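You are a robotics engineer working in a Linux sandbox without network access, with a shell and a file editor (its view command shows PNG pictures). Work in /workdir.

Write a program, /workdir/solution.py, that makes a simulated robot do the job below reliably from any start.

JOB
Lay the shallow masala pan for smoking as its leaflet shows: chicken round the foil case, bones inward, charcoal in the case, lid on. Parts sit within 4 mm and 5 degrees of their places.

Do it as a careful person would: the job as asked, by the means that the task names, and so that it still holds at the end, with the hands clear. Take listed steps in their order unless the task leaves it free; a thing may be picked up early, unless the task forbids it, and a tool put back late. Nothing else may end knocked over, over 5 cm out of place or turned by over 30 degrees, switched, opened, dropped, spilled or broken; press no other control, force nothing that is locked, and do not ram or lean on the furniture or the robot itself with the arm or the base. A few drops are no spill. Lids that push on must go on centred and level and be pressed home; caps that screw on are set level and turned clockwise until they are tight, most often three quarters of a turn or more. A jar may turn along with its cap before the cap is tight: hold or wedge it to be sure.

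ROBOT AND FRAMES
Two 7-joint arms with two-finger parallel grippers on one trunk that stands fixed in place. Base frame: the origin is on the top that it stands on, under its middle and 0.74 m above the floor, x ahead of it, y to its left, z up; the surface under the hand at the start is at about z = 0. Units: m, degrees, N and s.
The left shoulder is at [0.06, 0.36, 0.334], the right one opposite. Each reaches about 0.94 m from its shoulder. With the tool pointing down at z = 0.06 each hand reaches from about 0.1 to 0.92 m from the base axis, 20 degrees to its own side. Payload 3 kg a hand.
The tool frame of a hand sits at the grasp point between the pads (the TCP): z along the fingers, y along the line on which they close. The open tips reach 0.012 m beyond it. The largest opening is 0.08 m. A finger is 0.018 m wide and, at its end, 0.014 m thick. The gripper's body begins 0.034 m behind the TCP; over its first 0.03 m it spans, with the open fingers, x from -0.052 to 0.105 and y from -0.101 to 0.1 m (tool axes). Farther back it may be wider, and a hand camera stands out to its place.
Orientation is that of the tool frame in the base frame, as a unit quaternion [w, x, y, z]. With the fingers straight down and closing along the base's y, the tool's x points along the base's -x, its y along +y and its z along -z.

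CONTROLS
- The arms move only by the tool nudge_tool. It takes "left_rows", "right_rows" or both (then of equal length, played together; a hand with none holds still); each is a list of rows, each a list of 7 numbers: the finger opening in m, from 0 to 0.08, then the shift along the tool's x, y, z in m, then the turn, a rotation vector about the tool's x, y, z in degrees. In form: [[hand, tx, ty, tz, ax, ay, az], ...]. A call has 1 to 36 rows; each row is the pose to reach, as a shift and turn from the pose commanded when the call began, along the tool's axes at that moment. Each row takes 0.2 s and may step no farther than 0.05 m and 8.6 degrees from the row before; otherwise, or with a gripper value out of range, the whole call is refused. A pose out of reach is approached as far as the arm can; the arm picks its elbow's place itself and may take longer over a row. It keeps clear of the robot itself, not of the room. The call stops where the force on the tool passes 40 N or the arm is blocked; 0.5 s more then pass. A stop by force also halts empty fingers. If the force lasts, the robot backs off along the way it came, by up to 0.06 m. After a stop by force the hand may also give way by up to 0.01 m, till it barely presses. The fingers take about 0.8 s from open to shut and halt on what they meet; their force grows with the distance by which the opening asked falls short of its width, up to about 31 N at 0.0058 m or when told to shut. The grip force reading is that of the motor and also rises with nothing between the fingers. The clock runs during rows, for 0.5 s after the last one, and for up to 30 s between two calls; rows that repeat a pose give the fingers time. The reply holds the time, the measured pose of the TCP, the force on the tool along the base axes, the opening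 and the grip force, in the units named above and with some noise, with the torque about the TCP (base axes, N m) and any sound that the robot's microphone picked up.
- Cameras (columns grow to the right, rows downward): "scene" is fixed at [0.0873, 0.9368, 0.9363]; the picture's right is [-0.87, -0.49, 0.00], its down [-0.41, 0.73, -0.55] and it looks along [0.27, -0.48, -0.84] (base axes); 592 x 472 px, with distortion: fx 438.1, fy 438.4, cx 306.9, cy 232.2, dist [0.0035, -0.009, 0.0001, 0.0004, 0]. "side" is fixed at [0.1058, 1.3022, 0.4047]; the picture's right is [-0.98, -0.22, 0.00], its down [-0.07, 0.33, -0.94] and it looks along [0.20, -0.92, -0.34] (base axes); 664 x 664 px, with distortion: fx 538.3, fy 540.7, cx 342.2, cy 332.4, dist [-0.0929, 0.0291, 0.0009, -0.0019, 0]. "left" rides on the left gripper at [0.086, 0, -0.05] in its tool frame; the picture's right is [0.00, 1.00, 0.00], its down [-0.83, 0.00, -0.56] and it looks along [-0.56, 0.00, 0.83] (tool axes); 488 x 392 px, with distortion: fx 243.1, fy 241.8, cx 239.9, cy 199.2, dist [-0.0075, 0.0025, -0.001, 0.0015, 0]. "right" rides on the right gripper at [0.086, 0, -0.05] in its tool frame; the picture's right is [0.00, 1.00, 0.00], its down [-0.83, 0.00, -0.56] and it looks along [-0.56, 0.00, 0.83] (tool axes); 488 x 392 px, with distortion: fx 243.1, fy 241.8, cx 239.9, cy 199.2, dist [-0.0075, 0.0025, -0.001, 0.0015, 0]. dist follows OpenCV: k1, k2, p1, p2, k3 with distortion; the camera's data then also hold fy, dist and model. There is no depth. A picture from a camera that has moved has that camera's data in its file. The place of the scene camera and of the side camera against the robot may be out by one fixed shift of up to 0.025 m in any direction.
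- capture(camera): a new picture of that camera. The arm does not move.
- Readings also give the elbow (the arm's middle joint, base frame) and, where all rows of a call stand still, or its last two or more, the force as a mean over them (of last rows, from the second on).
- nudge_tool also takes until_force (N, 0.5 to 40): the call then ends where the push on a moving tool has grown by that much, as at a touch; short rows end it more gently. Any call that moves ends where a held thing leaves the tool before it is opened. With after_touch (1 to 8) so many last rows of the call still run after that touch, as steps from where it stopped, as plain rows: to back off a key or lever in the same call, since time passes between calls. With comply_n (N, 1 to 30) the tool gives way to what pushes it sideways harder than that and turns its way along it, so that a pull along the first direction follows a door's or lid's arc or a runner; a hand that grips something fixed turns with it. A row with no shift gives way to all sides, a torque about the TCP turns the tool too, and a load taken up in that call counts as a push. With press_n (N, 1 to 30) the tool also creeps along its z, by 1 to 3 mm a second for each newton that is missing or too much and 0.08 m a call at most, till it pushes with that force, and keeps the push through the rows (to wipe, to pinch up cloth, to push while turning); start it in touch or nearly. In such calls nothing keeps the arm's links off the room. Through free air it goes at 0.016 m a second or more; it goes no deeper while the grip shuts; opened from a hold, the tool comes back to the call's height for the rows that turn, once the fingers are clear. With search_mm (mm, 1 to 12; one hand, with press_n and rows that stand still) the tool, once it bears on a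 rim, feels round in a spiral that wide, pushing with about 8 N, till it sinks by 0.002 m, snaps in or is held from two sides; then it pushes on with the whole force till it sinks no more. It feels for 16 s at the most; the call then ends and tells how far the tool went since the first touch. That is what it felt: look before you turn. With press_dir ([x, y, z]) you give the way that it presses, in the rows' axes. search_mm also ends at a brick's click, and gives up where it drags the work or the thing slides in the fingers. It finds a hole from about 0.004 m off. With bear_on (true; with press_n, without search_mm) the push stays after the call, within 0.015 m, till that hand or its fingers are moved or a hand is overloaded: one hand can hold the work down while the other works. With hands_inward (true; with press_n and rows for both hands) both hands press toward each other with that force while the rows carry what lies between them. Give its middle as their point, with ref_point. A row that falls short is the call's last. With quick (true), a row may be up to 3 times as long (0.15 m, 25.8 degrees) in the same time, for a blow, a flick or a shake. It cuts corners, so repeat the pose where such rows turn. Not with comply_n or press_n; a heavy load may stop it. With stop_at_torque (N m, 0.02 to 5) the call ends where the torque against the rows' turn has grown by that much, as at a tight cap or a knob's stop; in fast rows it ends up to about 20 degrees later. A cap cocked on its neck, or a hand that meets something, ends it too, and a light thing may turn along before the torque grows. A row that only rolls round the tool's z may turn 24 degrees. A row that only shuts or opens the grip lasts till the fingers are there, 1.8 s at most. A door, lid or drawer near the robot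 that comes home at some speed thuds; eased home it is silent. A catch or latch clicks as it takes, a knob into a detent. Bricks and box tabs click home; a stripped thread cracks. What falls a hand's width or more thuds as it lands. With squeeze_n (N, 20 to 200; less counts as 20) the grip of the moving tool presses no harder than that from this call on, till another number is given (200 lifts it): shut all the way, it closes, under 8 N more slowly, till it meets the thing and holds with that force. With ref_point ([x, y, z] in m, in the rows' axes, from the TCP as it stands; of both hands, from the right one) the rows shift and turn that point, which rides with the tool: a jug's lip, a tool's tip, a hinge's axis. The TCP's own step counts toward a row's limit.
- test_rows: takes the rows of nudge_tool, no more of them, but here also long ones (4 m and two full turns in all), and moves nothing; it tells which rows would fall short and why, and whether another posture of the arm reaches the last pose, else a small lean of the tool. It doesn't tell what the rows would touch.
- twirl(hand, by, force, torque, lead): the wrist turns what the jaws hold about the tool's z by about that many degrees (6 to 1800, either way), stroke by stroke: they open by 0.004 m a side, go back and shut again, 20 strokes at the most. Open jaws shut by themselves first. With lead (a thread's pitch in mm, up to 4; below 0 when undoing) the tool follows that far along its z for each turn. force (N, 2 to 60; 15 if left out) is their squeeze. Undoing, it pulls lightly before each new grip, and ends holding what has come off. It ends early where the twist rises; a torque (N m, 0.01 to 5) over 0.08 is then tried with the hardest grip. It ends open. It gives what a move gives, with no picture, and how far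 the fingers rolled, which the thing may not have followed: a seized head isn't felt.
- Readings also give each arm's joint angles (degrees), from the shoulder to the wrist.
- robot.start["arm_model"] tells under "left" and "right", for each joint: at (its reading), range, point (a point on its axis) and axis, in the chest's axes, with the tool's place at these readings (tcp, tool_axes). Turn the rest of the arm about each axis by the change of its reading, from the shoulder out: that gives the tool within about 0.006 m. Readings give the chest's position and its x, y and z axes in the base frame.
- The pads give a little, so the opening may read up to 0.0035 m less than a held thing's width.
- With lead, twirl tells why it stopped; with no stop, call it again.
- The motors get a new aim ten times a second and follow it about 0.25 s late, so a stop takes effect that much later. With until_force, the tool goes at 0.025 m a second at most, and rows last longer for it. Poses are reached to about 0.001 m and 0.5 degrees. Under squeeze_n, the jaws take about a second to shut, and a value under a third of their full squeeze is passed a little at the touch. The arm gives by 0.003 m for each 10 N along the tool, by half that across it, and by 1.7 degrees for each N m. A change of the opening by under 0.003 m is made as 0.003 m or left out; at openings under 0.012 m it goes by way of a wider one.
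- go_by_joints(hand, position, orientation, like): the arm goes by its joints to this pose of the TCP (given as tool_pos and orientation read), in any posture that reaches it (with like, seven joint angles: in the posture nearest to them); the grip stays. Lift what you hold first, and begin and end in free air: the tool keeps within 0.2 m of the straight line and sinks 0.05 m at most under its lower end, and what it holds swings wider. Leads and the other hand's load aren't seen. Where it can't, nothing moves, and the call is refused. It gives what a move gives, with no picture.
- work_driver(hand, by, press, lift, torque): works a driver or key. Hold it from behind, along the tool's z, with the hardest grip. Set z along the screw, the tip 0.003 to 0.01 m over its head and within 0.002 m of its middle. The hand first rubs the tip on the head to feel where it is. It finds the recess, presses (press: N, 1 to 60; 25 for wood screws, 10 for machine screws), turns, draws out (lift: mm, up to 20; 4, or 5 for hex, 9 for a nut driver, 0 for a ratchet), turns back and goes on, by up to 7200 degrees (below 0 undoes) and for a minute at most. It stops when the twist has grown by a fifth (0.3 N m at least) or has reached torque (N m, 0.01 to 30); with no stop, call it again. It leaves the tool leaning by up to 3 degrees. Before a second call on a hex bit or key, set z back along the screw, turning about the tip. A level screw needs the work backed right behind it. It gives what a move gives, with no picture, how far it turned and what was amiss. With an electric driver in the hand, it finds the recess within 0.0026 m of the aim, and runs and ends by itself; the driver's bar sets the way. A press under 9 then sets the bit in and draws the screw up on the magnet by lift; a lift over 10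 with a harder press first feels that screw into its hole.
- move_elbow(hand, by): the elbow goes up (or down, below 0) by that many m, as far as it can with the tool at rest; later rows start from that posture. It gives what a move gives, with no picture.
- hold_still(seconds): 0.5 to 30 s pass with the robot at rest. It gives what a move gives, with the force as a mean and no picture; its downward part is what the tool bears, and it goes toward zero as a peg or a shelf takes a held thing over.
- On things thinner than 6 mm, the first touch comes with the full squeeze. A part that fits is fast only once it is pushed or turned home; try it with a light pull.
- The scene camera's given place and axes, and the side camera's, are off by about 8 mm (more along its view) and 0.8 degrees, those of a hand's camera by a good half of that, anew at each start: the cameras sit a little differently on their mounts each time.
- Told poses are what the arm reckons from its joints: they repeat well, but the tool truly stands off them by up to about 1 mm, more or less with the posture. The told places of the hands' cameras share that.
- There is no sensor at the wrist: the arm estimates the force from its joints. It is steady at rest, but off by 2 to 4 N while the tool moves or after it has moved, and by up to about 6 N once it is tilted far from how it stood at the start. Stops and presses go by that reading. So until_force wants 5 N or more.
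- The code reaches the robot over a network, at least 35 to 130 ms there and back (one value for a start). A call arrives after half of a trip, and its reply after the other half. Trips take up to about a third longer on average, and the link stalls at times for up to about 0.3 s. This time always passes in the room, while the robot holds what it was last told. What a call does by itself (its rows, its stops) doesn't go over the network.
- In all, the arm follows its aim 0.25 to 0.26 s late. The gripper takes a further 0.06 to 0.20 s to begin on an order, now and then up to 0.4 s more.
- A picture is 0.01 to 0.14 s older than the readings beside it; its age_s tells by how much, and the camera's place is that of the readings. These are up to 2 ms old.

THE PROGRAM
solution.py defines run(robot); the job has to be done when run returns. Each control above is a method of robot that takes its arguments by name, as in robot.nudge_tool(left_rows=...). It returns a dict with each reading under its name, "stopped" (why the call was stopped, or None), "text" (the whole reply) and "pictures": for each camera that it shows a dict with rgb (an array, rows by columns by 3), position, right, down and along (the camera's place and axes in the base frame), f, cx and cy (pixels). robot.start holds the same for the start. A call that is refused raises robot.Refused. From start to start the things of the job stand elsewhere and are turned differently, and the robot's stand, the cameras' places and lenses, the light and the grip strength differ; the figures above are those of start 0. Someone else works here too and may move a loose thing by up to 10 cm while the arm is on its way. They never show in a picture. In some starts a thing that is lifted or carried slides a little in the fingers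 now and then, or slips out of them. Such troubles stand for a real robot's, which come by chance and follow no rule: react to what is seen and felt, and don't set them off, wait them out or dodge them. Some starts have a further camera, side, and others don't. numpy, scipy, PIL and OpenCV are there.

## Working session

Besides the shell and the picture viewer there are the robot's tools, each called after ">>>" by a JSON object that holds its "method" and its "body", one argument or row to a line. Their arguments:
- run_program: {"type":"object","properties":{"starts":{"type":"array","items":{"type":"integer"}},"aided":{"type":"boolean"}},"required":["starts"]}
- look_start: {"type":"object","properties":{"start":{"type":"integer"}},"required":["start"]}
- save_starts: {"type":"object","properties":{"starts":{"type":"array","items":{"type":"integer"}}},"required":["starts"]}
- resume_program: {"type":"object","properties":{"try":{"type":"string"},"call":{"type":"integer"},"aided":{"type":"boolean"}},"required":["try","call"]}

Start 0 reads:
clock: 0.0
left_tool_pos: [0.0687, 0.7799, 0.2639]
left_orientation: [0.0, 0.0, 1.0, 0.0]
left_ft_force: [0.0, 0.0, 0.0]
left_torque: [0.0, 0.0, 0.0]
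left_grip_width: 0.08
left_grasp_force: 0.0
left_joint angles: [-89.4, -16.8, 0.6, 147.7, 0.2, 49.0, -89.0]
left_elbow: [0.061, 0.3479, 0.6601]
right_tool_pos: [0.6061, 0.0213, 0.262]
right_orientation: [0.0, -0.001, 1.0, 0.0]
right_ft_force: [0.0, 0.0, 0.0]
right_torque: [0.0, 0.0, 0.0]
right_grip_width: 0.08
right_grasp_force: 0.1
right_joint angles: [30.3, 24.1, 5.3, 95.9, -2.5, 60.1, 36.4]
right_elbow: [0.232, -0.25, 0.5892]
chest position: [0.0002, -0.0001, 0.334]
chest axes: [[1.0, 0.0004, 0.0], [-0.0004, 1.0, 0.0], [0.0, 0.0, 1.0]]
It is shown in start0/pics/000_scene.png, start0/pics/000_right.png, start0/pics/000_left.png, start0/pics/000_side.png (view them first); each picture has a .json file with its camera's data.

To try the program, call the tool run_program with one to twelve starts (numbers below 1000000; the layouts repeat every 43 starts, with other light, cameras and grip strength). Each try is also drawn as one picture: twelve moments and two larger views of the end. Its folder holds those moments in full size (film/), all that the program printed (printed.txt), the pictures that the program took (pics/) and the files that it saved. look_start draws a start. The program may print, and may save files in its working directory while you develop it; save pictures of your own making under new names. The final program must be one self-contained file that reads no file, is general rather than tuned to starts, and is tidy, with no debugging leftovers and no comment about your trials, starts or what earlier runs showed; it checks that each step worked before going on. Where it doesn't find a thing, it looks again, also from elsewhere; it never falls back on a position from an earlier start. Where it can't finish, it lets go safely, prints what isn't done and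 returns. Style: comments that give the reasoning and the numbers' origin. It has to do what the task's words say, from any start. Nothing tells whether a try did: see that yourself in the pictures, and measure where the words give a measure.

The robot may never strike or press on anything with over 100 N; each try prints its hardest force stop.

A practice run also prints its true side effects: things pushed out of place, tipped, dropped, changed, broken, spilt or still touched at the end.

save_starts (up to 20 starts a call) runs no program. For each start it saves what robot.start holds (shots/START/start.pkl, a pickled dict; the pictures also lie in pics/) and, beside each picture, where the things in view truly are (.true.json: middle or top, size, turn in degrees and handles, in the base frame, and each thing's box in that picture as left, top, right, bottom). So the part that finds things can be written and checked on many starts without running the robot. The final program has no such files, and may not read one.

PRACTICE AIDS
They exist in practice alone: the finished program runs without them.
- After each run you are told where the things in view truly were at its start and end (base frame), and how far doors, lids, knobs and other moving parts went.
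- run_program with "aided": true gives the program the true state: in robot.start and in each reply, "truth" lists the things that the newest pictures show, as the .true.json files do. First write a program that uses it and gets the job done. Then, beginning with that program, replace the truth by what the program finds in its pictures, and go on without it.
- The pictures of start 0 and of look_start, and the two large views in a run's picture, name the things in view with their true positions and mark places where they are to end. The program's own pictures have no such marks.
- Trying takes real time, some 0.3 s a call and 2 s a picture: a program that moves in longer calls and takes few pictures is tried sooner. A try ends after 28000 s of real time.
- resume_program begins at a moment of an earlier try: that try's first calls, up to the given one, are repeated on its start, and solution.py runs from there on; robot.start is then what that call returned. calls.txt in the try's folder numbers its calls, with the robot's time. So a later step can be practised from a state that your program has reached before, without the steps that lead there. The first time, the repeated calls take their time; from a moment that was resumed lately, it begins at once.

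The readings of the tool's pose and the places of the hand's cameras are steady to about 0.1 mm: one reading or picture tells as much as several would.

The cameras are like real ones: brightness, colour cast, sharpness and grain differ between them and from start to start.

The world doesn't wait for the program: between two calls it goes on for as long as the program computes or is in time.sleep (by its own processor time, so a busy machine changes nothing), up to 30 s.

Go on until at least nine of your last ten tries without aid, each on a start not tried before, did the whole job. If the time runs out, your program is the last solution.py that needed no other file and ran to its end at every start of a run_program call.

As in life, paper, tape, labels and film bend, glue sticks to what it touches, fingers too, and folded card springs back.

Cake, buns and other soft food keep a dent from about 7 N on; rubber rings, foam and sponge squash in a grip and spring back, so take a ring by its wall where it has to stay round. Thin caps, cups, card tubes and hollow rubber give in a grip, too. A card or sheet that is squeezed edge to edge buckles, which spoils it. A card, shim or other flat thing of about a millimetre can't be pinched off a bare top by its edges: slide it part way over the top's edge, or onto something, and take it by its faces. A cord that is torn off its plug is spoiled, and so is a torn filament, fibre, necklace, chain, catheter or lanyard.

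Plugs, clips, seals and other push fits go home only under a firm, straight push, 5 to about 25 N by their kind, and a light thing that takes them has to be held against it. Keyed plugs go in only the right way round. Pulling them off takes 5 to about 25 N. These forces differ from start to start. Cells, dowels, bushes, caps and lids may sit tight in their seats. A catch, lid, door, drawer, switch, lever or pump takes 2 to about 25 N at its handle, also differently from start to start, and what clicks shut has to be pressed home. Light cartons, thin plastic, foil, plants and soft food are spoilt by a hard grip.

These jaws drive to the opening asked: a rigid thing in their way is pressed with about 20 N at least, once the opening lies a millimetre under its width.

```bash
cd /workdir; ls -laR . | head -50; cat start0/pics/*.json; nproc; free -g
```

```text
.:
total 16
drwxr-xr-x  4 agent agent 4096 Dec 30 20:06 .
drwxr-xr-x 22 root  root  4096 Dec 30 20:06 ..
drwxr-xr-x  2 agent agent 4096 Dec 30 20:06 pics
drwxr-xr-x  3 agent agent 4096 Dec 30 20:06 start0

./pics:
total 8
drwxr-xr-x 2 agent agent 4096 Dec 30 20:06 .
drwxr-xr-x 4 agent agent 4096 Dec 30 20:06 ..

./start0:
total 12
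drwxr-xr-x 3 agent agent 4096 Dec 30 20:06 .
drwxr-xr-x 4 agent agent 4096 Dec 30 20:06 ..
drwxr-xr-x 2 agent agent 4096 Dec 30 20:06 pics

./start0/pics:
total 1452
drwxr-xr-x 2 agent agent   4096 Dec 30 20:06 .
drwxr-xr-x 3 agent agent   4096 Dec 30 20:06 ..
-rw-r--r-- 1 agent agent    268 Jan  1  1970 000_left.json
-rw-r--r-- 1 agent agent 270929 Jan  1  1970 000_left.png
-rw-r--r-- 1 agent agent    270 Jan  1  1970 000_right.json
-rw-r--r-- 1 agent agent 173564 Jan  1  1970 000_right.png
-rw-r--r-- 1 agent agent    276 Jan  1  1970 000_scene.json
-rw-r--r-- 1 agent agent 434930 Jan  1  1970 000_scene.png
-rw-r--r-- 1 agent agent    278 Jan  1  1970 000_side.json
-rw-r--r-- 1 agent agent 570175 Jan  1  1970 000_side.png
{"position": [-0.018, 0.78, 0.3144], "right": [0.0007, 1.0, 0.0008], "down": [0.8272, -0.001, 0.562], "along": [0.562, 0.0002, -0.8272], "f": 243.1, "cx": 239.9, "cy": 199.2, "fy": 241.8, "dist": [-0.0075, 0.0025, -0.001, 0.0015, 0], "model": "radial", "age_s": 0.096}{"position": [0.5195, 0.0207, 0.3128], "right": [-0.0013, 1.0, 0.0016], "down": [0.8272, 0.0001, 0.562], "along": [0.562, 0.002, -0.8272], "f": 243.1, "cx": 239.9, "cy": 199.2, "fy": 241.8, "dist": [-0.0075, 0.0025, -0.001, 0.0015, 0], "model": "radial", "age_s": 0.094}{"position": [0.0873, 0.9368, 0.9363], "right": [-0.8691, -0.4946, 0.0], "down": [-0.4141, 0.7276, -0.5469], "along": [0.2705, -0.4753, -0.8372], "f": 438.1, "cx": 306.9, "cy": 232.2, "fy": 438.4, "dist": [0.0035, -0.009, 0.0001, 0.0004, 0], "model": "radial", "age_s": 0.091}{"position": [0.1058, 1.3022, 0.4047], "right": [-0.9763, -0.2162, 0.0], "down": [-0.0729, 0.3292, -0.9415], "along": [0.2035, -0.9192, -0.3371], "f": 538.3, "cx": 342.2, "cy": 332.4, "fy": 540.7, "dist": [-0.0929, 0.0291, 0.0009, -0.0019, 0], "model": "radial",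 "age_s": 0.105}2
               total        used        free      shared  buff/cache   available
Mem:               3           0           3           0           0           3
Swap:              0           0           0
```

View /workdir/start0/pics/000_scene.png

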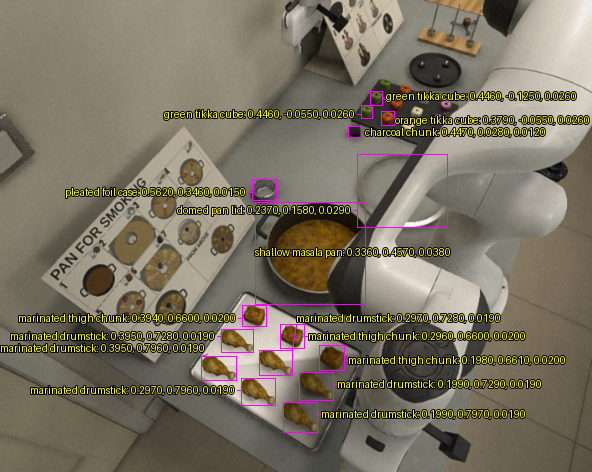

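View /workdir/start0/pics/000_right.png

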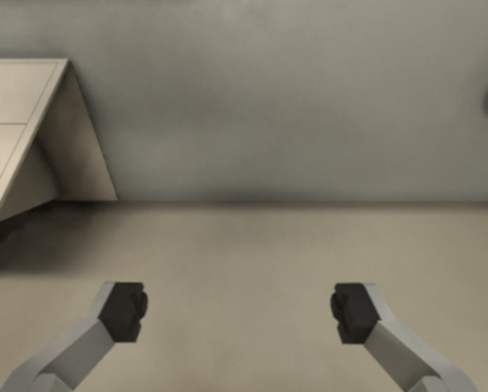

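View /workdir/start0/pics/000_left.png

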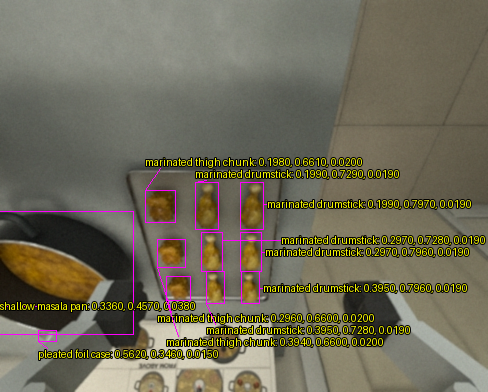

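View /workdir/start0/pics/000_side.png

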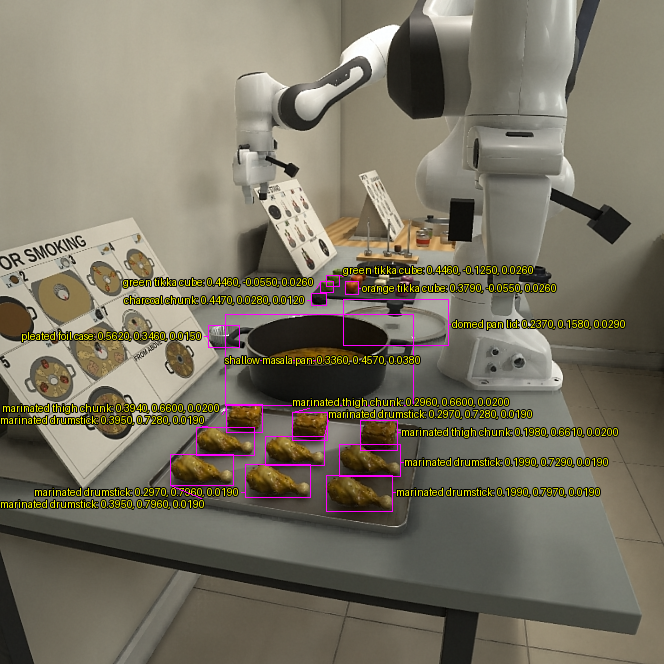

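>>> {"method": "save_starts", "body": {
  "starts": [0,1,2,3,4,5,6,7,8,9,10,11,12,13,14,15,16,17,18,19]
}}

```text
shots/0: start.pkl, pics/000_scene.true.json, pics/000_right.true.json, pics/000_left.true.json, pics/000_side.true.json
shots/1: start.pkl, pics/000_scene.true.json, pics/000_right.true.json, pics/000_left.true.json, pics/000_side.true.json
shots/2: start.pkl, pics/000_scene.true.json, pics/000_right.true.json, pics/000_left.true.json, pics/000_side.true.json
shots/3: start.pkl, pics/000_scene.true.json, pics/000_right.true.json, pics/000_left.true.json, pics/000_side.true.json
shots/4: start.pkl, pics/000_scene.true.json, pics/000_right.true.json, pics/000_left.true.json, pics/000_side.true.json
shots/5: start.pkl, pics/000_scene.true.json, pics/000_right.true.json, pics/000_left.true.json, pics/000_side.true.json
shots/6: start.pkl, pics/000_scene.true.json, pics/000_right.true.json, pics/000_left.true.json, pics/000_side.true.json
shots/7: start.pkl, pics/000_scene.true.json, pics/000_right.true.json, pics/000_left.true.json, pics/000_side.true.json
shots/8: start.pkl, pics/000_scene.true.json, pics/000_right.true.json, pics/000_left.true.json, pics/000_side.true.json
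shots/9: start.pkl, pics/000_scene.true.json, pics/000_right.true.json, pics/000_left.true.json, pics/000_side.true.json
shots/10: start.pkl, pics/000_scene.true.json, pics/000_right.true.json, pics/000_left.true.json, pics/000_side.true.json
shots/11: start.pkl, pics/000_scene.true.json, pics/000_right.true.json, pics/000_left.true.json, pics/000_side.true.json
shots/12: start.pkl, pics/000_scene.true.json, pics/000_right.true.json, pics/000_left.true.json, pics/000_side.true.json
shots/13: start.pkl, pics/000_scene.true.json, pics/000_right.true.json, pics/000_left.true.json, pics/000_side.true.json
shots/14: start.pkl, pics/000_scene.true.json, pics/000_right.true.json, pics/000_left.true.json, pics/000_side.true.json
shots/15: start.pkl, pics/000_scene.true.json, pics/000_right.true.json, pics/000_left.true.json, pics/000_side.true.json
shots/16: start.pkl, pics/000_scene.true.json, pics/000_right.true.json, pics/000_left.true.json, pics/000_side.true.json
shots/17: start.pkl, pics/000_scene.true.json, pics/000_right.true.json, pics/000_left.true.json, pics/000_side.true.json
shots/18: start.pkl, pics/000_scene.true.json, pics/000_right.true.json, pics/000_left.true.json, pics/000_side.true.json
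shots/19: start.pkl, pics/000_scene.true.json, pics/000_right.true.json, pics/000_left.true.json, pics/000_side.true.json
```

```bash
cd /workdir; ls shots shots/0 shots/0/pics; cat shots/0/pics/*scene*.true.json; python3 -c "import cv2,scipy,numpy,sys;print(cv2.__version__,scipy.__version__,numpy.__version__,sys.version)"; pip list 2>/dev/null
```

```text
shots:
0
1
10
11
12
13
14
15
16
17
18
19
2
3
4
5
6
7
8
9

shots/0:
pics
start.pkl

shots/0/pics:
000_left.json
000_left.png
000_left.true.json
000_right.json
000_right.png
000_right.true.json
000_scene.json
000_scene.png
000_scene.true.json
000_side.json
000_side.png
000_side.true.json
{"time_s": 0.0, "things": [{"name": "shallow masala pan", "centre": [0.336, 0.457, 0.038], "size": [0.334, 0.246, 0.075], "yaw": 0.0, "tilt": 0, "foot_top_z": [0.0, 0.075], "box": [255, 202, 365, 304]}, {"name": "marinated drumstick", "centre": [0.199, 0.797, 0.019], "size": [0.078, 0.035, 0.03], "yaw": -4.0, "tilt": 0, "foot_top_z": [0.004, 0.035], "box": [283, 402, 317, 432]}, {"name": "marinated drumstick", "centre": [0.199, 0.729, 0.019], "size": [0.078, 0.035, 0.03], "yaw": -4.0, "tilt": 0, "foot_top_z": [0.004, 0.035], "box": [299, 372, 333, 400]}, {"name": "marinated thigh chunk", "centre": [0.198, 0.661, 0.02], "size": [0.049, 0.04, 0.032], "yaw": -4.0, "tilt": 0, "foot_top_z": [0.004, 0.036], "box": [319, 345, 344, 370]}, {"name": "marinated drumstick", "centre": [0.297, 0.796, 0.019], "size": [0.078, 0.035, 0.03], "yaw": 0.0, "tilt": 0, "foot_top_z": [0.004, 0.035], "box": [241, 378, 275, 405]}, {"name": "marinated drumstick", "centre": [0.297, 0.728, 0.019], "size": [0.078, 0.035, 0.03], "yaw": 0.0, "tilt": 0, "foot_top_z": [0.004, 0.035], "box": [259, 350, 292, 375]}, {"name": "marinated thigh chunk", "centre": [0.296, 0.66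, 0.02], "size": [0.049, 0.04, 0.032], "yaw": 0.0, "tilt": 0, "foot_top_z": [0.004, 0.036], "box": [280, 324, 304, 348]}, {"name": "marinated drumstick", "centre": [0.395, 0.796, 0.019], "size": [0.078, 0.035, 0.03], "yaw": 4.0, "tilt": 0, "foot_top_z": [0.004, 0.035], "box": [201, 356, 236, 380]}, {"name": "marinated drumstick", "centre": [0.395, 0.728, 0.019], "size": [0.078, 0.035, 0.03], "yaw": 4.0, "tilt": 0, "foot_top_z": [0.004, 0.035], "box": [221, 329, 253, 352]}, {"name": "marinated thigh chunk", "centre": [0.394, 0.66, 0.02], "size": [0.049, 0.04, 0.032], "yaw": 4.0, "tilt": 0, "foot_top_z": [0.004, 0.036], "box": [242, 305, 266, 326]}, {"name": "pleated foil case", "centre": [0.562, 0.346, 0.015], "size": [0.064, 0.064, 0.029], "yaw": 3.0, "tilt": 0, "foot_top_z": [0.0, 0.029], "box": [252, 179, 276, 200]}, {"name": "charcoal chunk", "centre": [0.447, 0.028, 0.012], "size": [0.027, 0.024, 0.034], "yaw": -53.0, "tilt": 92, "foot_top_z": [-0.001, 0.025], "box": [348, 126, 361, 137]}, {"name": "domed pan lid", "centre": [0.237, 0.158, 0.029], "size": [0.249, 0.249, 0.058], "yaw": 83.0, "tilt": 0, "foot_top_z": [0.0, 0.058], "box": [357, 154, 447, 227]}, {"name": "green tikka cube", "centre": [0.446, -0.055, 0.026], "size": [0.031, 0.031, 0.027], "yaw": -83.0, "tilt": 0, "foot_top_z": [0.012, 0.039], "box": [361, 105, 372, 118]}, {"name": "green tikka cube", "centre": [0.446, -0.125, 0.026], "size": [0.031, 0.031, 0.027], "yaw": -97.0, "tilt": 0, "foot_top_z": [0.012, 0.039], "box": [370, 91, 382, 105]}, {"name": "orange tikka cube", "centre": [0.379, -0.055, 0.026], "size": [0.032, 0.032, 0.028], "yaw": -97.0, "tilt": 0, "foot_top_z": [0.012, 0.04], "box": [381, 111, 394, 125]}]}4.12.0 1.16.1 2.3.5 3.13.15 (main, Aug  5 2026, 12:25:43) [GCC 15.3.0]
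```

```bash
cd /workdir; cat > dump.py <<'E'
import pickle,json,glob,sys
import numpy as np
d=pickle.load(open('shots/0/start.pkl','rb'))
for k,v in d.items():
    if k!='pictures': print(k,':',v)
for k,v in d['pictures'].items(): print(k,{a:(b if a!='rgb' else b.shape) for a,b in v.items()})
for s in range(20):
    d=pickle.load(open(f'shots/{s}/start.pkl','rb'))
    print('==',s,d['left_tool_pos'],d['left_orientation'],d['right_tool_pos'],d['right_orientation'],d['chest position'])
    for k,v in d['pictures'].items(): print('  ',k,v['rgb'].shape,v['f'],v['position'],v['along'])
    T={}
    for f in glob.glob(f'shots/{s}/pics/*.true.json'):
        for t in json.load(open(f))['things']: T[(t['name'],tuple(t['centre']))]=t
    for k in sorted(T):
        if s<3: print('    ',k,T[k]['size'],T[k]['yaw'],T[k]['tilt'],T[k]['foot_top_z'], T[k].get('handles',''))
E
python3 dump.py
```

```text
stopped : None
text : clock: 0.0
left_tool_pos: [0.0687, 0.7799, 0.2639]
left_orientation: [0.0, 0.0, 1.0, 0.0]
left_ft_force: [0.0, 0.0, 0.0]
left_torque: [0.0, 0.0, 0.0]
left_grip_width: 0.08
left_grasp_force: 0.0
left_joint angles: [-89.4, -16.8, 0.6, 147.7, 0.2, 49.0, -89.0]
left_elbow: [0.061, 0.3479, 0.6601]
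right_tool_pos: [0.6061, 0.0213, 0.262]
right_orientation: [0.0, -0.001, 1.0, 0.0]
right_ft_force: [0.0, 0.0, 0.0]
right_torque: [0.0, 0.0, 0.0]
right_grip_width: 0.08
right_grasp_force: 0.1
right_joint angles: [30.3, 24.1, 5.3, 95.9, -2.5, 60.1, 36.4]
right_elbow: [0.232, -0.25, 0.5892]
chest position: [0.0002, -0.0001, 0.334]
chest axes: [[1.0, 0.0004, 0.0], [-0.0004, 1.0, 0.0], [0.0, 0.0, 1.0]]
clock : 0.0
left_tool_pos : [0.0687, 0.7799, 0.2639]
left_orientation : [0.0, 0.0, 1.0, 0.0]
left_ft_force : [0.0, 0.0, 0.0]
left_torque : [0.0, 0.0, 0.0]
left_grip_width : 0.08
left_grasp_force : 0.0
left_joint angles : [-89.4, -16.8, 0.6, 147.7, 0.2, 49.0, -89.0]
left_elbow : [0.061, 0.3479, 0.6601]
right_tool_pos : [0.6061, 0.0213, 0.262]
right_orientation : [0.0, -0.001, 1.0, 0.0]
right_ft_force : [0.0, 0.0, 0.0]
right_torque : [0.0, 0.0, 0.0]
right_grip_width : 0.08
right_grasp_force : 0.1
right_joint angles : [30.3, 24.1, 5.3, 95.9, -2.5, 60.1, 36.4]
right_elbow : [0.232, -0.25, 0.5892]
chest position : [0.0002, -0.0001, 0.334]
chest axes : [[1.0, 0.0004, 0.0], [-0.0004, 1.0, 0.0], [0.0, 0.0, 1.0]]
arm_model : {'left': {'at': [-89.4, -16.77, 0.62, 147.71, 0.23, 49.05, -89.0], 'range': [[-164.0, 164.0], [-99.0, 99.0], [-164.0, 164.0], [6.0, 174.0], [-164.0, 164.0], [-33.0, 179.0], [-209.0, 119.0]], 'point': [[0.06, 0.36, 0.0], [0.06, 0.36, 0.0], [0.059, 0.2689, 0.3026], [0.0608, 0.3478, 0.3264], [0.0674, 0.6919, 0.137], [0.0674, 0.6919, 0.137], [0.0689, 0.7798, 0.03]], 'axis': [[0.0, 0.0, -1.0], [-0.9999, 0.0104, 0.0], [0.003, 0.2884, -0.9575], [-0.9998, 0.0209, 0.0031], [-0.0137, -0.7552, 0.6554], [-0.9998, 0.0182, 0.0], [0.0, 0.0, 1.0]], 'slides': [False, False, False, False, False, False, False], 'tcp': [0.0689, 0.7799, -0.07], 'tool_axes': [[-1.0, 0.0007, 0.0], [0.0007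, 1.0, 0.0], [0.0, 0.0, -1.0]]}, 'right': {'at': [30.33, 24.1, 5.31, 95.92, -2.49, 60.07, 36.35], 'range': [[-164.0, 164.0], [-99.0, 99.0], [-164.0, 164.0], [6.0, 174.0], [-164.0, 164.0], [-33.0, 179.0], [-209.0, 119.0]], 'point': [[0.06, -0.36, 0.0], [0.06, -0.36, 0.0], [0.1714, -0.2948, 0.2885], [0.2322, -0.2504, 0.2549], [0.5353, -0.0312, 0.1349], [0.5353, -0.0312, 0.1349], [0.6061, 0.0211, 0.028]], 'axis': [[0.0, 0.0, 1.0], [-0.505, 0.8631, 0.0], [0.3525, 0.2062, 0.9128], [-0.5758, 0.8167, 0.0378], [0.6975, 0.5148, -0.4986], [-0.5938, 0.8046, 0.0001], [0.0002, 0.0003, -1.0]], 'slides': [False, False, False, False, False, False, False], 'tcp': [0.6061, 0.0211, -0.072], 'tool_axes': [[-1.0, -0.0013, -0.0002], [-0.0013, 1.0, 0.0003], [0.0002, 0.0003, -1.0]]}}
scene {'position': array([0.0873, 0.9368, 0.9363]), 'right': array([-0.8691, -0.4946,  0.    ]), 'down': array([-0.4141,  0.7276, -0.5469]), 'along': array([ 0.2705, -0.4753, -0.8372]), 'f': 438.1, 'cx': 306.9, 'cy': 232.2, 'fy': 438.4, 'dist': array([ 0.0035, -0.009 ,  0.0001,  0.0004,  0.    ]), 'model': 'radial', 'age_s': 0.091, 'rgb': (472, 592, 3)}
right {'position': array([0.5195, 0.0207, 0.3128]), 'right': array([-0.0013,  1.    ,  0.0016]), 'down': array([8.272e-01, 1.000e-04, 5.620e-01]), 'along': array([ 0.562 ,  0.002 , -0.8272]), 'f': 243.1, 'cx': 239.9, 'cy': 199.2, 'fy': 241.8, 'dist': array([-0.0075,  0.0025, -0.001 ,  0.0015,  0.    ]), 'model': 'radial', 'age_s': 0.094, 'rgb': (392, 488, 3)}
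left {'position': array([-0.018 ,  0.78  ,  0.3144]), 'right': array([7.e-04, 1.e+00, 8.e-04]), 'down': array([ 0.8272, -0.001 ,  0.562 ]), 'along': array([ 5.620e-01,  2.000e-04, -8.272e-01]), 'f': 243.1, 'cx': 239.9, 'cy': 199.2, 'fy': 241.8, 'dist': array([-0.0075,  0.0025, -0.001 ,  0.0015,  0.    ]), 'model': 'radial', 'age_s': 0.096, 'rgb': (392, 488, 3)}
side {'position': array([0.1058, 1.3022, 0.4047]), 'right': array([-0.9763, -0.2162,  0.    ]), 'down': array([-0.0729,  0.3292, -0.9415]), 'along': array([ 0.2035, -0.9192, -0.3371]), 'f': 538.3, 'cx': 342.2, 'cy': 332.4, 'fy': 540.7, 'dist': array([-0.0929,  0.0291,  0.0009, -0.0019,  0.    ]), 'model': 'radial', 'age_s': 0.105, 'rgb': (664, 664, 3)}
== 0 [0.0687, 0.7799, 0.2639] [0.0, 0.0, 1.0, 0.0] [0.6061, 0.0213, 0.262] [0.0, -0.001, 1.0, 0.0] [0.0002, -0.0001, 0.334]
   scene (472, 592, 3) 438.1 [0.0873 0.9368 0.9363] [ 0.2705 -0.4753 -0.8372]
   right (392, 488, 3) 243.1 [0.5195 0.0207 0.3128] [ 0.562   0.002  -0.8272]
   left (392, 488, 3) 243.1 [-0.018   0.78    0.3144] [ 5.620e-01  2.000e-04 -8.272e-01]
   side (664, 664, 3) 538.3 [0.1058 1.3022 0.4047] [ 0.2035 -0.9192 -0.3371]
     ('charcoal chunk', (0.447, 0.028, 0.012)) [0.027, 0.024, 0.034] -53.0 92 [-0.001, 0.025] 
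     ('domed pan lid', (0.237, 0.158, 0.029)) [0.249, 0.249, 0.058] 83.0 0 [0.0, 0.058] 
     ('green tikka cube', (0.446, -0.125, 0.026)) [0.031, 0.031, 0.027] -97.0 0 [0.012, 0.039] 
     ('green tikka cube', (0.446, -0.055, 0.026)) [0.031, 0.031, 0.027] -83.0 0 [0.012, 0.039] 
     ('marinated drumstick', (0.199, 0.729, 0.019)) [0.078, 0.035, 0.03] -4.0 0 [0.004, 0.035] 
     ('marinated drumstick', (0.199, 0.797, 0.019)) [0.078, 0.035, 0.03] -4.0 0 [0.004, 0.035] 
     ('marinated drumstick', (0.297, 0.728, 0.019)) [0.078, 0.035, 0.03] 0.0 0 [0.004, 0.035] 
     ('marinated drumstick', (0.297, 0.796, 0.019)) [0.078, 0.035, 0.03] 0.0 0 [0.004, 0.035] 
     ('marinated drumstick', (0.395, 0.728, 0.019)) [0.078, 0.035, 0.03] 4.0 0 [0.004, 0.035] 
     ('marinated drumstick', (0.395, 0.796, 0.019)) [0.078, 0.035, 0.03] 4.0 0 [0.004, 0.035] 
     ('marinated thigh chunk', (0.198, 0.661, 0.02)) [0.049, 0.04, 0.032] -4.0 0 [0.004, 0.036] 
     ('marinated thigh chunk', (0.296, 0.66, 0.02)) [0.049, 0.04, 0.032] 0.0 0 [0.004, 0.036] 
     ('marinated thigh chunk', (0.394, 0.66, 0.02)) [0.049, 0.04, 0.032] 4.0 0 [0.004, 0.036] 
     ('orange tikka cube', (0.379, -0.055, 0.026)) [0.032, 0.032, 0.028] -97.0 0 [0.012, 0.04] 
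     ('pleated foil case', (0.562, 0.346, 0.015)) [0.064, 0.064, 0.029] 3.0 0 [0.0, 0.029] 
     ('shallow masala pan', (0.336, 0.457, 0.038)) [0.334, 0.246, 0.075] 0.0 0 [0.0, 0.075] 
== 1 [0.3957, 0.4995, 0.3069] [0.001, -0.001, 1.0, 0.0] [0.6357, 0.0036, 0.3139] [0.0, 0.0, 1.0, 0.0] [0.0, -0.0001, 0.334]
   scene (472, 592, 3) 655.5 [-0.2269  0.9394  0.8001] [ 0.5766 -0.3686 -0.7291]
   right (392, 488, 3) 243.1 [0.5498 0.0033 0.3645] [ 0.5614 -0.0009 -0.8275]
   left (392, 488, 3) 243.1 [0.3093 0.4991 0.3572] [ 5.626e-01 -3.000e-04 -8.268e-01]
   side (664, 664, 3) 815.0 [-0.3792  1.9653  0.4635] [ 0.4374 -0.8739 -0.2121]
     ('charcoal chunk', (0.509, 0.343, 0.012)) [0.027, 0.024, 0.034] 102.0 92 [-0.001, 0.025] 
     ('domed pan lid', (0.304, 0.179, 0.029)) [0.249, 0.249, 0.058] -88.0 0 [0.0, 0.058] 
     ('green tikka cube', (0.446, -0.125, 0.026)) [0.031, 0.031, 0.027] -97.0 0 [0.012, 0.039] 
     ('green tikka cube', (0.446, -0.055, 0.026)) [0.031, 0.031, 0.027] -83.0 0 [0.012, 0.039] 
     ('marinated drumstick', (0.227, 0.814, 0.019)) [0.078, 0.035, 0.03] -2.0 0 [0.004, 0.035] 
     ('marinated drumstick', (0.229, 0.746, 0.019)) [0.078, 0.035, 0.03] -2.0 0 [0.004, 0.035] 
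     ('marinated drumstick', (0.325, 0.817, 0.019)) [0.078, 0.035, 0.03] 2.0 0 [0.004, 0.035] 
     ('marinated drumstick', (0.327, 0.749, 0.019)) [0.078, 0.035, 0.03] 2.0 0 [0.004, 0.035] 
     ('marinated drumstick', (0.423, 0.82, 0.019)) [0.078, 0.035, 0.03] 6.0 0 [0.004, 0.035] 
     ('marinated drumstick', (0.425, 0.752, 0.019)) [0.078, 0.035, 0.03] 6.0 0 [0.004, 0.035] 
     ('marinated thigh chunk', (0.23, 0.678, 0.02)) [0.049, 0.04, 0.032] -2.0 0 [0.004, 0.036] 
     ('marinated thigh chunk', (0.328, 0.681, 0.02)) [0.049, 0.04, 0.032] 2.0 0 [0.004, 0.036] 
     ('marinated thigh chunk', (0.426, 0.684, 0.02)) [0.049, 0.04, 0.032] 6.0 0 [0.004, 0.036] 
     ('pleated foil case', (0.49, 0.121, 0.015)) [0.064, 0.064, 0.029] -113.0 0 [0.0, 0.029] 
     ('shallow masala pan', (0.303, 0.458, 0.038)) [0.334, 0.246, 0.075] -1.0 0 [0.0, 0.075] 
     ('smoking leaflet', (0.627, 0.653, 0.133)) [0.42, 0.193, 0.265] -89.0 0 [0.0, 0.265] 
== 2 [0.069, 0.7796, 0.359] [0.0, 0.0, 1.0, -0.001] [0.592, 0.0499, 0.3075] [0.0, 0.0, 1.0, 0.0] [-0.0001, -0.0001, 0.3339]
   scene (472, 592, 3) 655.5 [-0.4568  1.6911  0.9746] [ 0.4771 -0.683  -0.553 ]
   right (392, 488, 3) 243.1 [0.505  0.0499 0.3582] [ 0.5623  0.0009 -0.827 ]
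   left (392, 488, 3) 243.1 [-0.0173  0.78    0.4092] [ 5.624e-01 -4.000e-04 -8.268e-01]
   side (664, 664, 3) 655.8 [-0.2498  1.107   0.4686] [ 0.6556 -0.6178 -0.4341]
     ('charcoal chunk', (0.541, 0.216, 0.012)) [0.027, 0.024, 0.034] -27.0 92 [-0.001, 0.025] 
     ('domed pan lid', (0.328, 0.177, 0.029)) [0.249, 0.249, 0.058] -92.0 0 [0.0, 0.058] 
     ('green tikka cube', (0.446, -0.125, 0.026)) [0.031, 0.031, 0.027] -97.0 0 [0.012, 0.039] 
     ('green tikka cube', (0.446, -0.055, 0.026)) [0.031, 0.031, 0.027] -83.0 0 [0.012, 0.039] 
     ('marinated drumstick', (0.236, 0.744, 0.019)) [0.078, 0.035, 0.03] -9.0 0 [0.004, 0.035] 
     ('marinated drumstick', (0.241, 0.812, 0.019)) [0.078, 0.035, 0.03] -9.0 0 [0.004, 0.035] 
     ('marinated drumstick', (0.333, 0.736, 0.019)) [0.078, 0.035, 0.03] -5.0 0 [0.004, 0.035] 
     ('marinated drumstick', (0.339, 0.804, 0.019)) [0.078, 0.035, 0.03] -5.0 0 [0.004, 0.035] 
     ('marinated drumstick', (0.431, 0.729, 0.019)) [0.078, 0.035, 0.03] -1.0 0 [0.004, 0.035] 
     ('marinated drumstick', (0.437, 0.796, 0.019)) [0.078, 0.035, 0.03] -1.0 0 [0.004, 0.035] 
     ('marinated thigh chunk', (0.229, 0.677, 0.02)) [0.049, 0.04, 0.032] -9.0 0 [0.004, 0.036] 
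     ('marinated thigh chunk', (0.327, 0.669, 0.02)) [0.049, 0.04, 0.032] -5.0 0 [0.004, 0.036] 
     ('marinated thigh chunk', (0.425, 0.661, 0.02)) [0.049, 0.04, 0.032] -1.0 0 [0.004, 0.036] 
     ('orange tikka cube', (0.379, -0.055, 0.026)) [0.032, 0.032, 0.028] -97.0 0 [0.012, 0.04] 
     ('pleated foil case', (0.6, 0.37, 0.015)) [0.064, 0.064, 0.029] -109.0 0 [0.0, 0.029] 
     ('shallow masala pan', (0.318, 0.457, 0.038)) [0.334, 0.246, 0.075] 3.0 0 [0.0, 0.075] 
== 3 [0.0689, 0.7799, 0.2852] [0.0, 0.0, 1.0, 0.0] [0.4851, 0.0095, 0.327] [0.0, 0.0, 1.0, 0.0] [0.0001, -0.0, 0.3341]
   scene (472, 592, 3) 431.1 [0.054  1.0102 0.8579] [ 0.3086 -0.5538 -0.7733]
   right (392, 488, 3) 243.1 [0.3996 0.0091 0.3771] [ 5.615e-01  8.000e-04 -8.275e-01]
   left (392, 488, 3) 243.1 [-0.0177  0.7794  0.3356] [ 5.613e-01  3.000e-04 -8.276e-01]
   side (664, 664, 3) 815.0 [-0.0035  1.5708  0.6487] [ 0.2454 -0.873  -0.4216]
== 4 [0.0684, 0.7795, 0.3302] [0.0, 0.0, 1.0, 0.0] [0.4768, 0.0893, 0.2646] [0.0, 0.0, 1.0, 0.0] [-0.0, -0.0, 0.334]
   scene (472, 592, 3) 655.5 [-0.1547  1.2575  1.1213] [ 0.423  -0.4904 -0.7619]
   right (392, 488, 3) 243.1 [0.3907 0.0891 0.3151] [ 5.621e-01  5.000e-04 -8.271e-01]
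   left (392, 488, 3) 243.1 [-0.0178  0.7795  0.3805] [ 5.618e-01 -4.000e-04 -8.272e-01]
   side (664, 664, 3) 563.4 [-0.1598  1.3049  0.3269] [ 0.5768 -0.7831 -0.2323]
== 5 [0.4069, 0.482, 0.3156] [0.001, 0.0, 1.0, 0.0] [0.5352, 0.0013, 0.2532] [0.0, -0.001, 1.0, 0.0] [0.0001, -0.0001, 0.334]
   scene (472, 592, 3) 482.7 [-0.0818  0.9178  0.8577] [ 0.4879 -0.3787 -0.7865]
   right (392, 488, 3) 243.1 [4.483e-01 4.000e-04 3.040e-01] [ 0.5621  0.0012 -0.827 ]
   left (392, 488, 3) 243.1 [0.3202 0.4821 0.3658] [ 5.633e-01  8.000e-04 -8.263e-01]
   side (664, 664, 3) 783.5 [0.0402 1.6442 0.3877] [ 0.2135 -0.9479 -0.2362]
== 6 [0.0682, 0.7796, 0.3278] [0.0, -0.001, 1.0, 0.0] [0.615, 0.0086, 0.2578] [0.001, 0.0, 1.0, 0.0] [0.0002, -0.0001, 0.3339]
   scene (472, 592, 3) 471.6 [0.1475 1.188  0.7358] [ 0.198  -0.6998 -0.6864]
   right (392, 488, 3) 243.1 [0.5285 0.0077 0.3085] [ 5.636e-01  4.000e-04 -8.261e-01]
   left (392, 488, 3) 243.1 [-0.0184  0.7796  0.378 ] [ 5.637e-01  2.000e-04 -8.261e-01]
   side (664, 664, 3) 815.0 [-0.0908  2.024   0.6201] [ 0.2628 -0.9147 -0.307 ]
== 7 [0.0685, 0.7798, 0.3521] [0.0, 0.0, 1.0, 0.0] [0.5483, 0.0241, 0.3215] [0.0, -0.001, 1.0, 0.0] [0.0, 0.0, 0.334]
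   scene (472, 592, 3) 655.5 [-0.2449  1.4673  1.3528] [ 0.3734 -0.5883 -0.7172]
   right (392, 488, 3) 243.1 [0.4625 0.0236 0.3721] [ 5.639e-01 -7.000e-04 -8.259e-01]
   left (392, 488, 3) 243.1 [-0.0179  0.7793  0.4026] [ 0.563  -0.0016 -0.8265]
   side (664, 664, 3) 651.3 [-0.1431  1.1665  0.4544] [ 0.5537 -0.7059 -0.4417]
== 8 [0.0683, 0.7795, 0.3078] [0.0, -0.001, 1.0, 0.0] [0.5973, 0.0135, 0.2536] [0.0, 0.0, 1.0, 0.0] [0.0, 0.0, 0.334]
   scene (472, 592, 3) 643.3 [0.4247 1.0077 0.9311] [-0.1546 -0.4767 -0.8654]
   right (392, 488, 3) 243.1 [0.5116 0.013  0.3044] [ 5.629e-01  6.000e-04 -8.266e-01]
   left (392, 488, 3) 243.1 [-0.0181  0.7794  0.3581] [ 5.628e-01  1.000e-04 -8.266e-01]
   side (664, 664, 3) 578.6 [-0.1711  1.2658  0.3706] [ 0.4757 -0.8205 -0.317 ]
== 9 [0.4316, 0.4675, 0.3595] [0.0, 0.0, 1.0, 0.0] [0.4843, 0.0173, 0.2895] [0.0, -0.001, 1.0, 0.0] [0.0001, 0.0, 0.3339]
   scene (472, 592, 3) 462.9 [0.002  1.0815 0.725 ] [ 0.3753 -0.6195 -0.6895]
   right (392, 488, 3) 243.1 [0.3976 0.0179 0.3403] [ 5.624e-01  2.000e-04 -8.269e-01]
   left (392, 488, 3) 243.1 [0.3454 0.4678 0.4098] [ 0.5631 -0.     -0.8264]
   side (664, 664, 3) 815.0 [-0.1423  1.8906  0.7997] [ 0.2828 -0.8573 -0.4303]
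== 10 [0.0685, 0.78, 0.3461] [0.0, 0.0, 1.0, 0.0] [0.4834, 0.0354, 0.3554] [-0.001, 0.001, 1.0, 0.002] [0.0, -0.0, 0.3341]
   scene (472, 592, 3) 655.5 [-0.4783  2.0285  1.374 ] [ 0.3956 -0.7206 -0.5694]
   right (392, 488, 3) 243.1 [0.3977 0.0357 0.4064] [ 0.5621  0.0026 -0.8271]
   left (392, 488, 3) 243.1 [-0.0171  0.7799  0.3967] [ 0.5633  0.0014 -0.8262]
   side (664, 664, 3) 815.0 [-0.2157  1.4621  0.6339] [ 0.4685 -0.7791 -0.4165]
== 11 [0.0687, 0.7795, 0.2984] [0.0, 0.001, 1.0, -0.001] [0.544, 0.0961, 0.3031] [0.0, 0.0, 1.0, 0.0] [-0.0, -0.0, 0.3339]
   scene (472, 592, 3) 620.0 [-0.0614  1.1445  1.099 ] [ 0.3479 -0.526  -0.776 ]
   right (392, 488, 3) 243.1 [0.4578 0.0961 0.353 ] [ 5.630e-01  6.000e-04 -8.265e-01]
   left (392, 488, 3) 243.1 [-0.0175  0.7797  0.349 ] [ 0.5622 -0.0022 -0.827 ]
   side (664, 664, 3) 815.0 [0.0176 1.5899 0.3735] [ 0.2677 -0.9412 -0.206 ]
== 12 [0.069, 0.7799, 0.302] [0.001, -0.001, 1.0, 0.0] [0.5491, 0.1076, 0.3453] [0.0, 0.0, 1.0, 0.0] [-0.0002, 0.0, 0.3341]
   scene (472, 592, 3) 440.1 [0.1557 1.1282 0.7033] [ 0.1534 -0.7214 -0.6754]
   right (392, 488, 3) 243.1 [0.4629 0.1081 0.3961] [ 0.5616  0.     -0.8275]
   left (392, 488, 3) 243.1 [-0.017   0.7799  0.3524] [ 5.623e-01  5.000e-04 -8.269e-01]
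   side (664, 664, 3) 815.0 [-0.1862  1.9062  0.6783] [ 0.3188 -0.8857 -0.3375]
== 13 [0.0682, 0.7797, 0.3116] [0.0, 0.0, 1.0, 0.0] [0.484, 0.0363, 0.3088] [0.0, 0.0, 1.0, 0.0] [-0.0001, 0.0, 0.3341]
   scene (472, 592, 3) 425.4 [0.1793 0.9701 0.9131] [ 0.2767 -0.4666 -0.8401]
   right (392, 488, 3) 243.1 [0.3974 0.037  0.3595] [ 0.5622  0.0013 -0.827 ]
   left (392, 488, 3) 243.1 [-0.0176  0.7799  0.3622] [ 5.621e-01  8.000e-04 -8.271e-01]
   side (664, 664, 3) 793.0 [0.0686 1.6422 0.4566] [ 0.1957 -0.9417 -0.2738]
== 14 [0.0687, 0.7795, 0.2867] [0.0, 0.0, 1.0, 0.0] [0.5917, 0.0361, 0.28] [0.0, 0.0, 1.0, 0.0] [-0.0001, 0.0001, 0.334]
   scene (472, 592, 3) 655.5 [-0.506   1.8223  1.5821] [ 0.4085 -0.6201 -0.6698]
   right (392, 488, 3) 243.1 [0.5058 0.0368 0.3306] [ 0.5626  0.002  -0.8267]
   left (392, 488, 3) 243.1 [-0.0175  0.7797  0.3369] [ 0.5619  0.0015 -0.8272]
   side (664, 664, 3) 815.0 [-0.4156  1.3653  0.5164] [ 0.6302 -0.684  -0.3675]
== 15 [0.0686, 0.7798, 0.2928] [0.0, 0.0, 1.0, 0.0] [0.6942, -0.36, 0.2928] [0.0, 0.0, 1.0, 0.0] [-0.0, 0.0, 0.3339]
   scene (472, 592, 3) 627.0 [0.5494 0.8686 1.1   ] [-0.1896 -0.3204 -0.9281]
   right (392, 488, 3) 243.1 [ 0.6074 -0.3605  0.3436] [ 5.620e-01 -8.000e-04 -8.271e-01]
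   left (392, 488, 3) 243.1 [-0.018   0.7802  0.3434] [ 0.5619 -0.0011 -0.8272]
   side (664, 664, 3) 815.0 [0.0033 1.6256 0.5895] [ 0.232  -0.9052 -0.3561]
== 16 [0.3379, 0.5238, 0.3298] [0.001, 0.0, 1.0, 0.001] [0.625, 0.0516, 0.2876] [0.001, 0.0, 1.0, 0.0] [0.0, -0.0, 0.334]
   scene (472, 592, 3) 655.5 [-0.1567  1.6941  1.207 ] [ 0.2971 -0.7125 -0.6357]
   right (392, 488, 3) 243.1 [0.5379 0.0516 0.3381] [ 5.627e-01  8.000e-04 -8.267e-01]
   left (392, 488, 3) 243.1 [0.2513 0.5242 0.3797] [ 0.5631  0.0024 -0.8265]
   side (664, 664, 3) 610.3 [-0.1537  1.1946  0.4742] [ 0.5571 -0.7199 -0.414 ]
== 17 [0.0689, 0.7799, 0.2936] [0.0, 0.001, 1.0, 0.0] [0.6945, -0.3601, 0.2938] [0.0, 0.0, 1.0, 0.0] [0.0001, 0.0001, 0.3341]
   scene (472, 592, 3) 639.0 [0.4714 1.0184 1.0067] [-0.1876 -0.4474 -0.8744]
   right (392, 488, 3) 243.1 [ 0.6088 -0.3598  0.3446] [ 5.630e-01  1.000e-04 -8.264e-01]
   left (392, 488, 3) 243.1 [-0.0169  0.7795  0.3439] [ 5.634e-01 -5.000e-04 -8.261e-01]
   side (664, 664, 3) 591.5 [-0.0305  1.3055  0.372 ] [ 0.367  -0.8875 -0.2787]
== 18 [0.0684, 0.7797, 0.3591] [0.0, 0.0, 1.0, 0.0] [0.554, 0.0784, 0.355] [0.0, -0.001, 1.0, 0.0] [0.0001, -0.0001, 0.334]
   scene (472, 592, 3) 430.0 [0.1244 1.0877 0.741 ] [ 0.3337 -0.6362 -0.6956]
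   right (392, 488, 3) 243.1 [0.4676 0.0773 0.4056] [ 0.5627  0.0012 -0.8267]
   left (392, 488, 3) 243.1 [-0.0183  0.7798  0.4096] [ 5.626e-01  4.000e-04 -8.267e-01]
   side (664, 664, 3) 815.0 [-0.3526  1.8105  0.7304] [ 0.4509 -0.8156 -0.3627]
== 19 [0.0683, 0.7797, 0.3331] [0.0, -0.001, 1.0, 0.0] [0.4788, 0.0793, 0.2589] [0.0, -0.001, 1.0, 0.0] [-0.0, 0.0002, 0.3339]
   scene (472, 592, 3) 507.1 [0.0798 1.1379 0.6643] [ 0.2926 -0.6961 -0.6557]
   right (392, 488, 3) 243.1 [0.3933 0.0792 0.3095] [ 5.629e-01  2.000e-04 -8.265e-01]
   left (392, 488, 3) 243.1 [-0.0177  0.7793  0.3837] [ 0.5627  0.0014 -0.8266]
   side (664, 664, 3) 815.0 [-0.5474  1.2789  0.4175] [ 0.7532 -0.6048 -0.2586]
```

>>> {"method": "save_starts", "body": {
  "starts": [20,21,22,23,24,25,26,27,28,29,30,31,32,33,34,35,36,37,38,39]
}}

```text
shots/20: start.pkl, pics/000_scene.true.json, pics/000_right.true.json, pics/000_left.true.json, pics/000_side.true.json
shots/21: start.pkl, pics/000_scene.true.json, pics/000_right.true.json, pics/000_left.true.json, pics/000_side.true.json
shots/22: start.pkl, pics/000_scene.true.json, pics/000_right.true.json, pics/000_left.true.json, pics/000_side.true.json
shots/23: start.pkl, pics/000_scene.true.json, pics/000_right.true.json, pics/000_left.true.json, pics/000_side.true.json
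shots/24: start.pkl, pics/000_scene.true.json, pics/000_right.true.json, pics/000_left.true.json, pics/000_side.true.json
shots/25: start.pkl, pics/000_scene.true.json, pics/000_right.true.json, pics/000_left.true.json, pics/000_side.true.json
shots/26: start.pkl, pics/000_scene.true.json, pics/000_right.true.json, pics/000_left.true.json, pics/000_side.true.json
shots/27: start.pkl, pics/000_scene.true.json, pics/000_right.true.json, pics/000_left.true.json, pics/000_side.true.json
shots/28: start.pkl, pics/000_scene.true.json, pics/000_right.true.json, pics/000_left.true.json, pics/000_side.true.json
shots/29: start.pkl, pics/000_scene.true.json, pics/000_right.true.json, pics/000_left.true.json, pics/000_side.true.json
shots/30: start.pkl, pics/000_scene.true.json, pics/000_right.true.json, pics/000_left.true.json, pics/000_side.true.json
shots/31: start.pkl, pics/000_scene.true.json, pics/000_right.true.json, pics/000_left.true.json, pics/000_side.true.json
shots/32: start.pkl, pics/000_scene.true.json, pics/000_right.true.json, pics/000_left.true.json, pics/000_side.true.json
shots/33: start.pkl, pics/000_scene.true.json, pics/000_right.true.json, pics/000_left.true.json, pics/000_side.true.json
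shots/34: start.pkl, pics/000_scene.true.json, pics/000_right.true.json, pics/000_left.true.json, pics/000_side.true.json
shots/35: start.pkl, pics/000_scene.true.json, pics/000_right.true.json, pics/000_left.true.json, pics/000_side.true.json
shots/36: start.pkl, pics/000_scene.true.json, pics/000_right.true.json, pics/000_left.true.json, pics/000_side.true.json
shots/37: start.pkl, pics/000_scene.true.json, pics/000_right.true.json, pics/000_left.true.json, pics/000_side.true.json
shots/38: start.pkl, pics/000_scene.true.json, pics/000_right.true.json, pics/000_left.true.json, pics/000_side.true.json
shots/39: start.pkl, pics/000_scene.true.json, pics/000_right.true.json, pics/000_left.true.json, pics/000_side.true.json
```

>>> {"method": "save_starts", "body": {
  "starts": [40,41,42,43,44,45,86,87]
}}

```text
shots/40: start.pkl, pics/000_scene.true.json, pics/000_right.true.json, pics/000_left.true.json, pics/000_side.true.json
shots/41: start.pkl, pics/000_scene.true.json, pics/000_right.true.json, pics/000_left.true.json, pics/000_side.true.json
shots/42: start.pkl, pics/000_scene.true.json, pics/000_right.true.json, pics/000_left.true.json, pics/000_side.true.json
shots/43: start.pkl, pics/000_scene.true.json, pics/000_right.true.json, pics/000_left.true.json, pics/000_side.true.json
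shots/44: start.pkl, pics/000_scene.true.json, pics/000_right.true.json, pics/000_left.true.json, pics/000_side.true.json
shots/45: start.pkl, pics/000_scene.true.json, pics/000_right.true.json, pics/000_left.true.json, pics/000_side.true.json
shots/86: start.pkl, pics/000_scene.true.json, pics/000_right.true.json, pics/000_left.true.json, pics/000_side.true.json
shots/87: start.pkl, pics/000_scene.true.json, pics/000_right.true.json, pics/000_left.true.json, pics/000_side.true.json
```

```bash
cd /workdir; mkdir -p v; cat > mont.py <<'E'
import sys,cv2,numpy as np
def mont(files,out,cols=3,w=592,labels=None):
    ims=[]
    for i,f in enumerate(files):
        im=cv2.imread(f) if isinstance(f,str) else f
        if im is None: im=np.zeros((100,100,3),np.uint8)
        im=cv2.resize(im,(w,int(im.shape[0]*w/im.shape[1])),interpolation=cv2.INTER_AREA if w<im.shape[1] else cv2.INTER_CUBIC)
        lab=labels[i] if labels else (f if isinstance(f,str) else '')
        cv2.putText(im,str(lab)[-38:],(3,14),0,0.45,(0,255,0),1)
        ims.append(im)
    h=max(i.shape[0] for i in ims)
    ims=[np.pad(i,((0,h-i.shape[0]),(0,0),(0,0))) for i in ims]
    while len(ims)%cols: ims.append(np.zeros_like(ims[0]))
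    cv2.imwrite(out,np.vstack([np.hstack(ims[i:i+cols]) for i in range(0,len(ims),cols)]))
if __name__=='__main__':
    mont(sys.argv[4:],sys.argv[1],int(sys.argv[2]),int(sys.argv[3]))
E
python3 mont.py v/a.png 3 592 shots/{1,2,3,4,5,6,7,8,9}/pics/000_scene.png
python3 mont.py v/b.png 3 592 shots/{1,2,4,7,14,19}/pics/000_side.png
```

```text
(no output)
```

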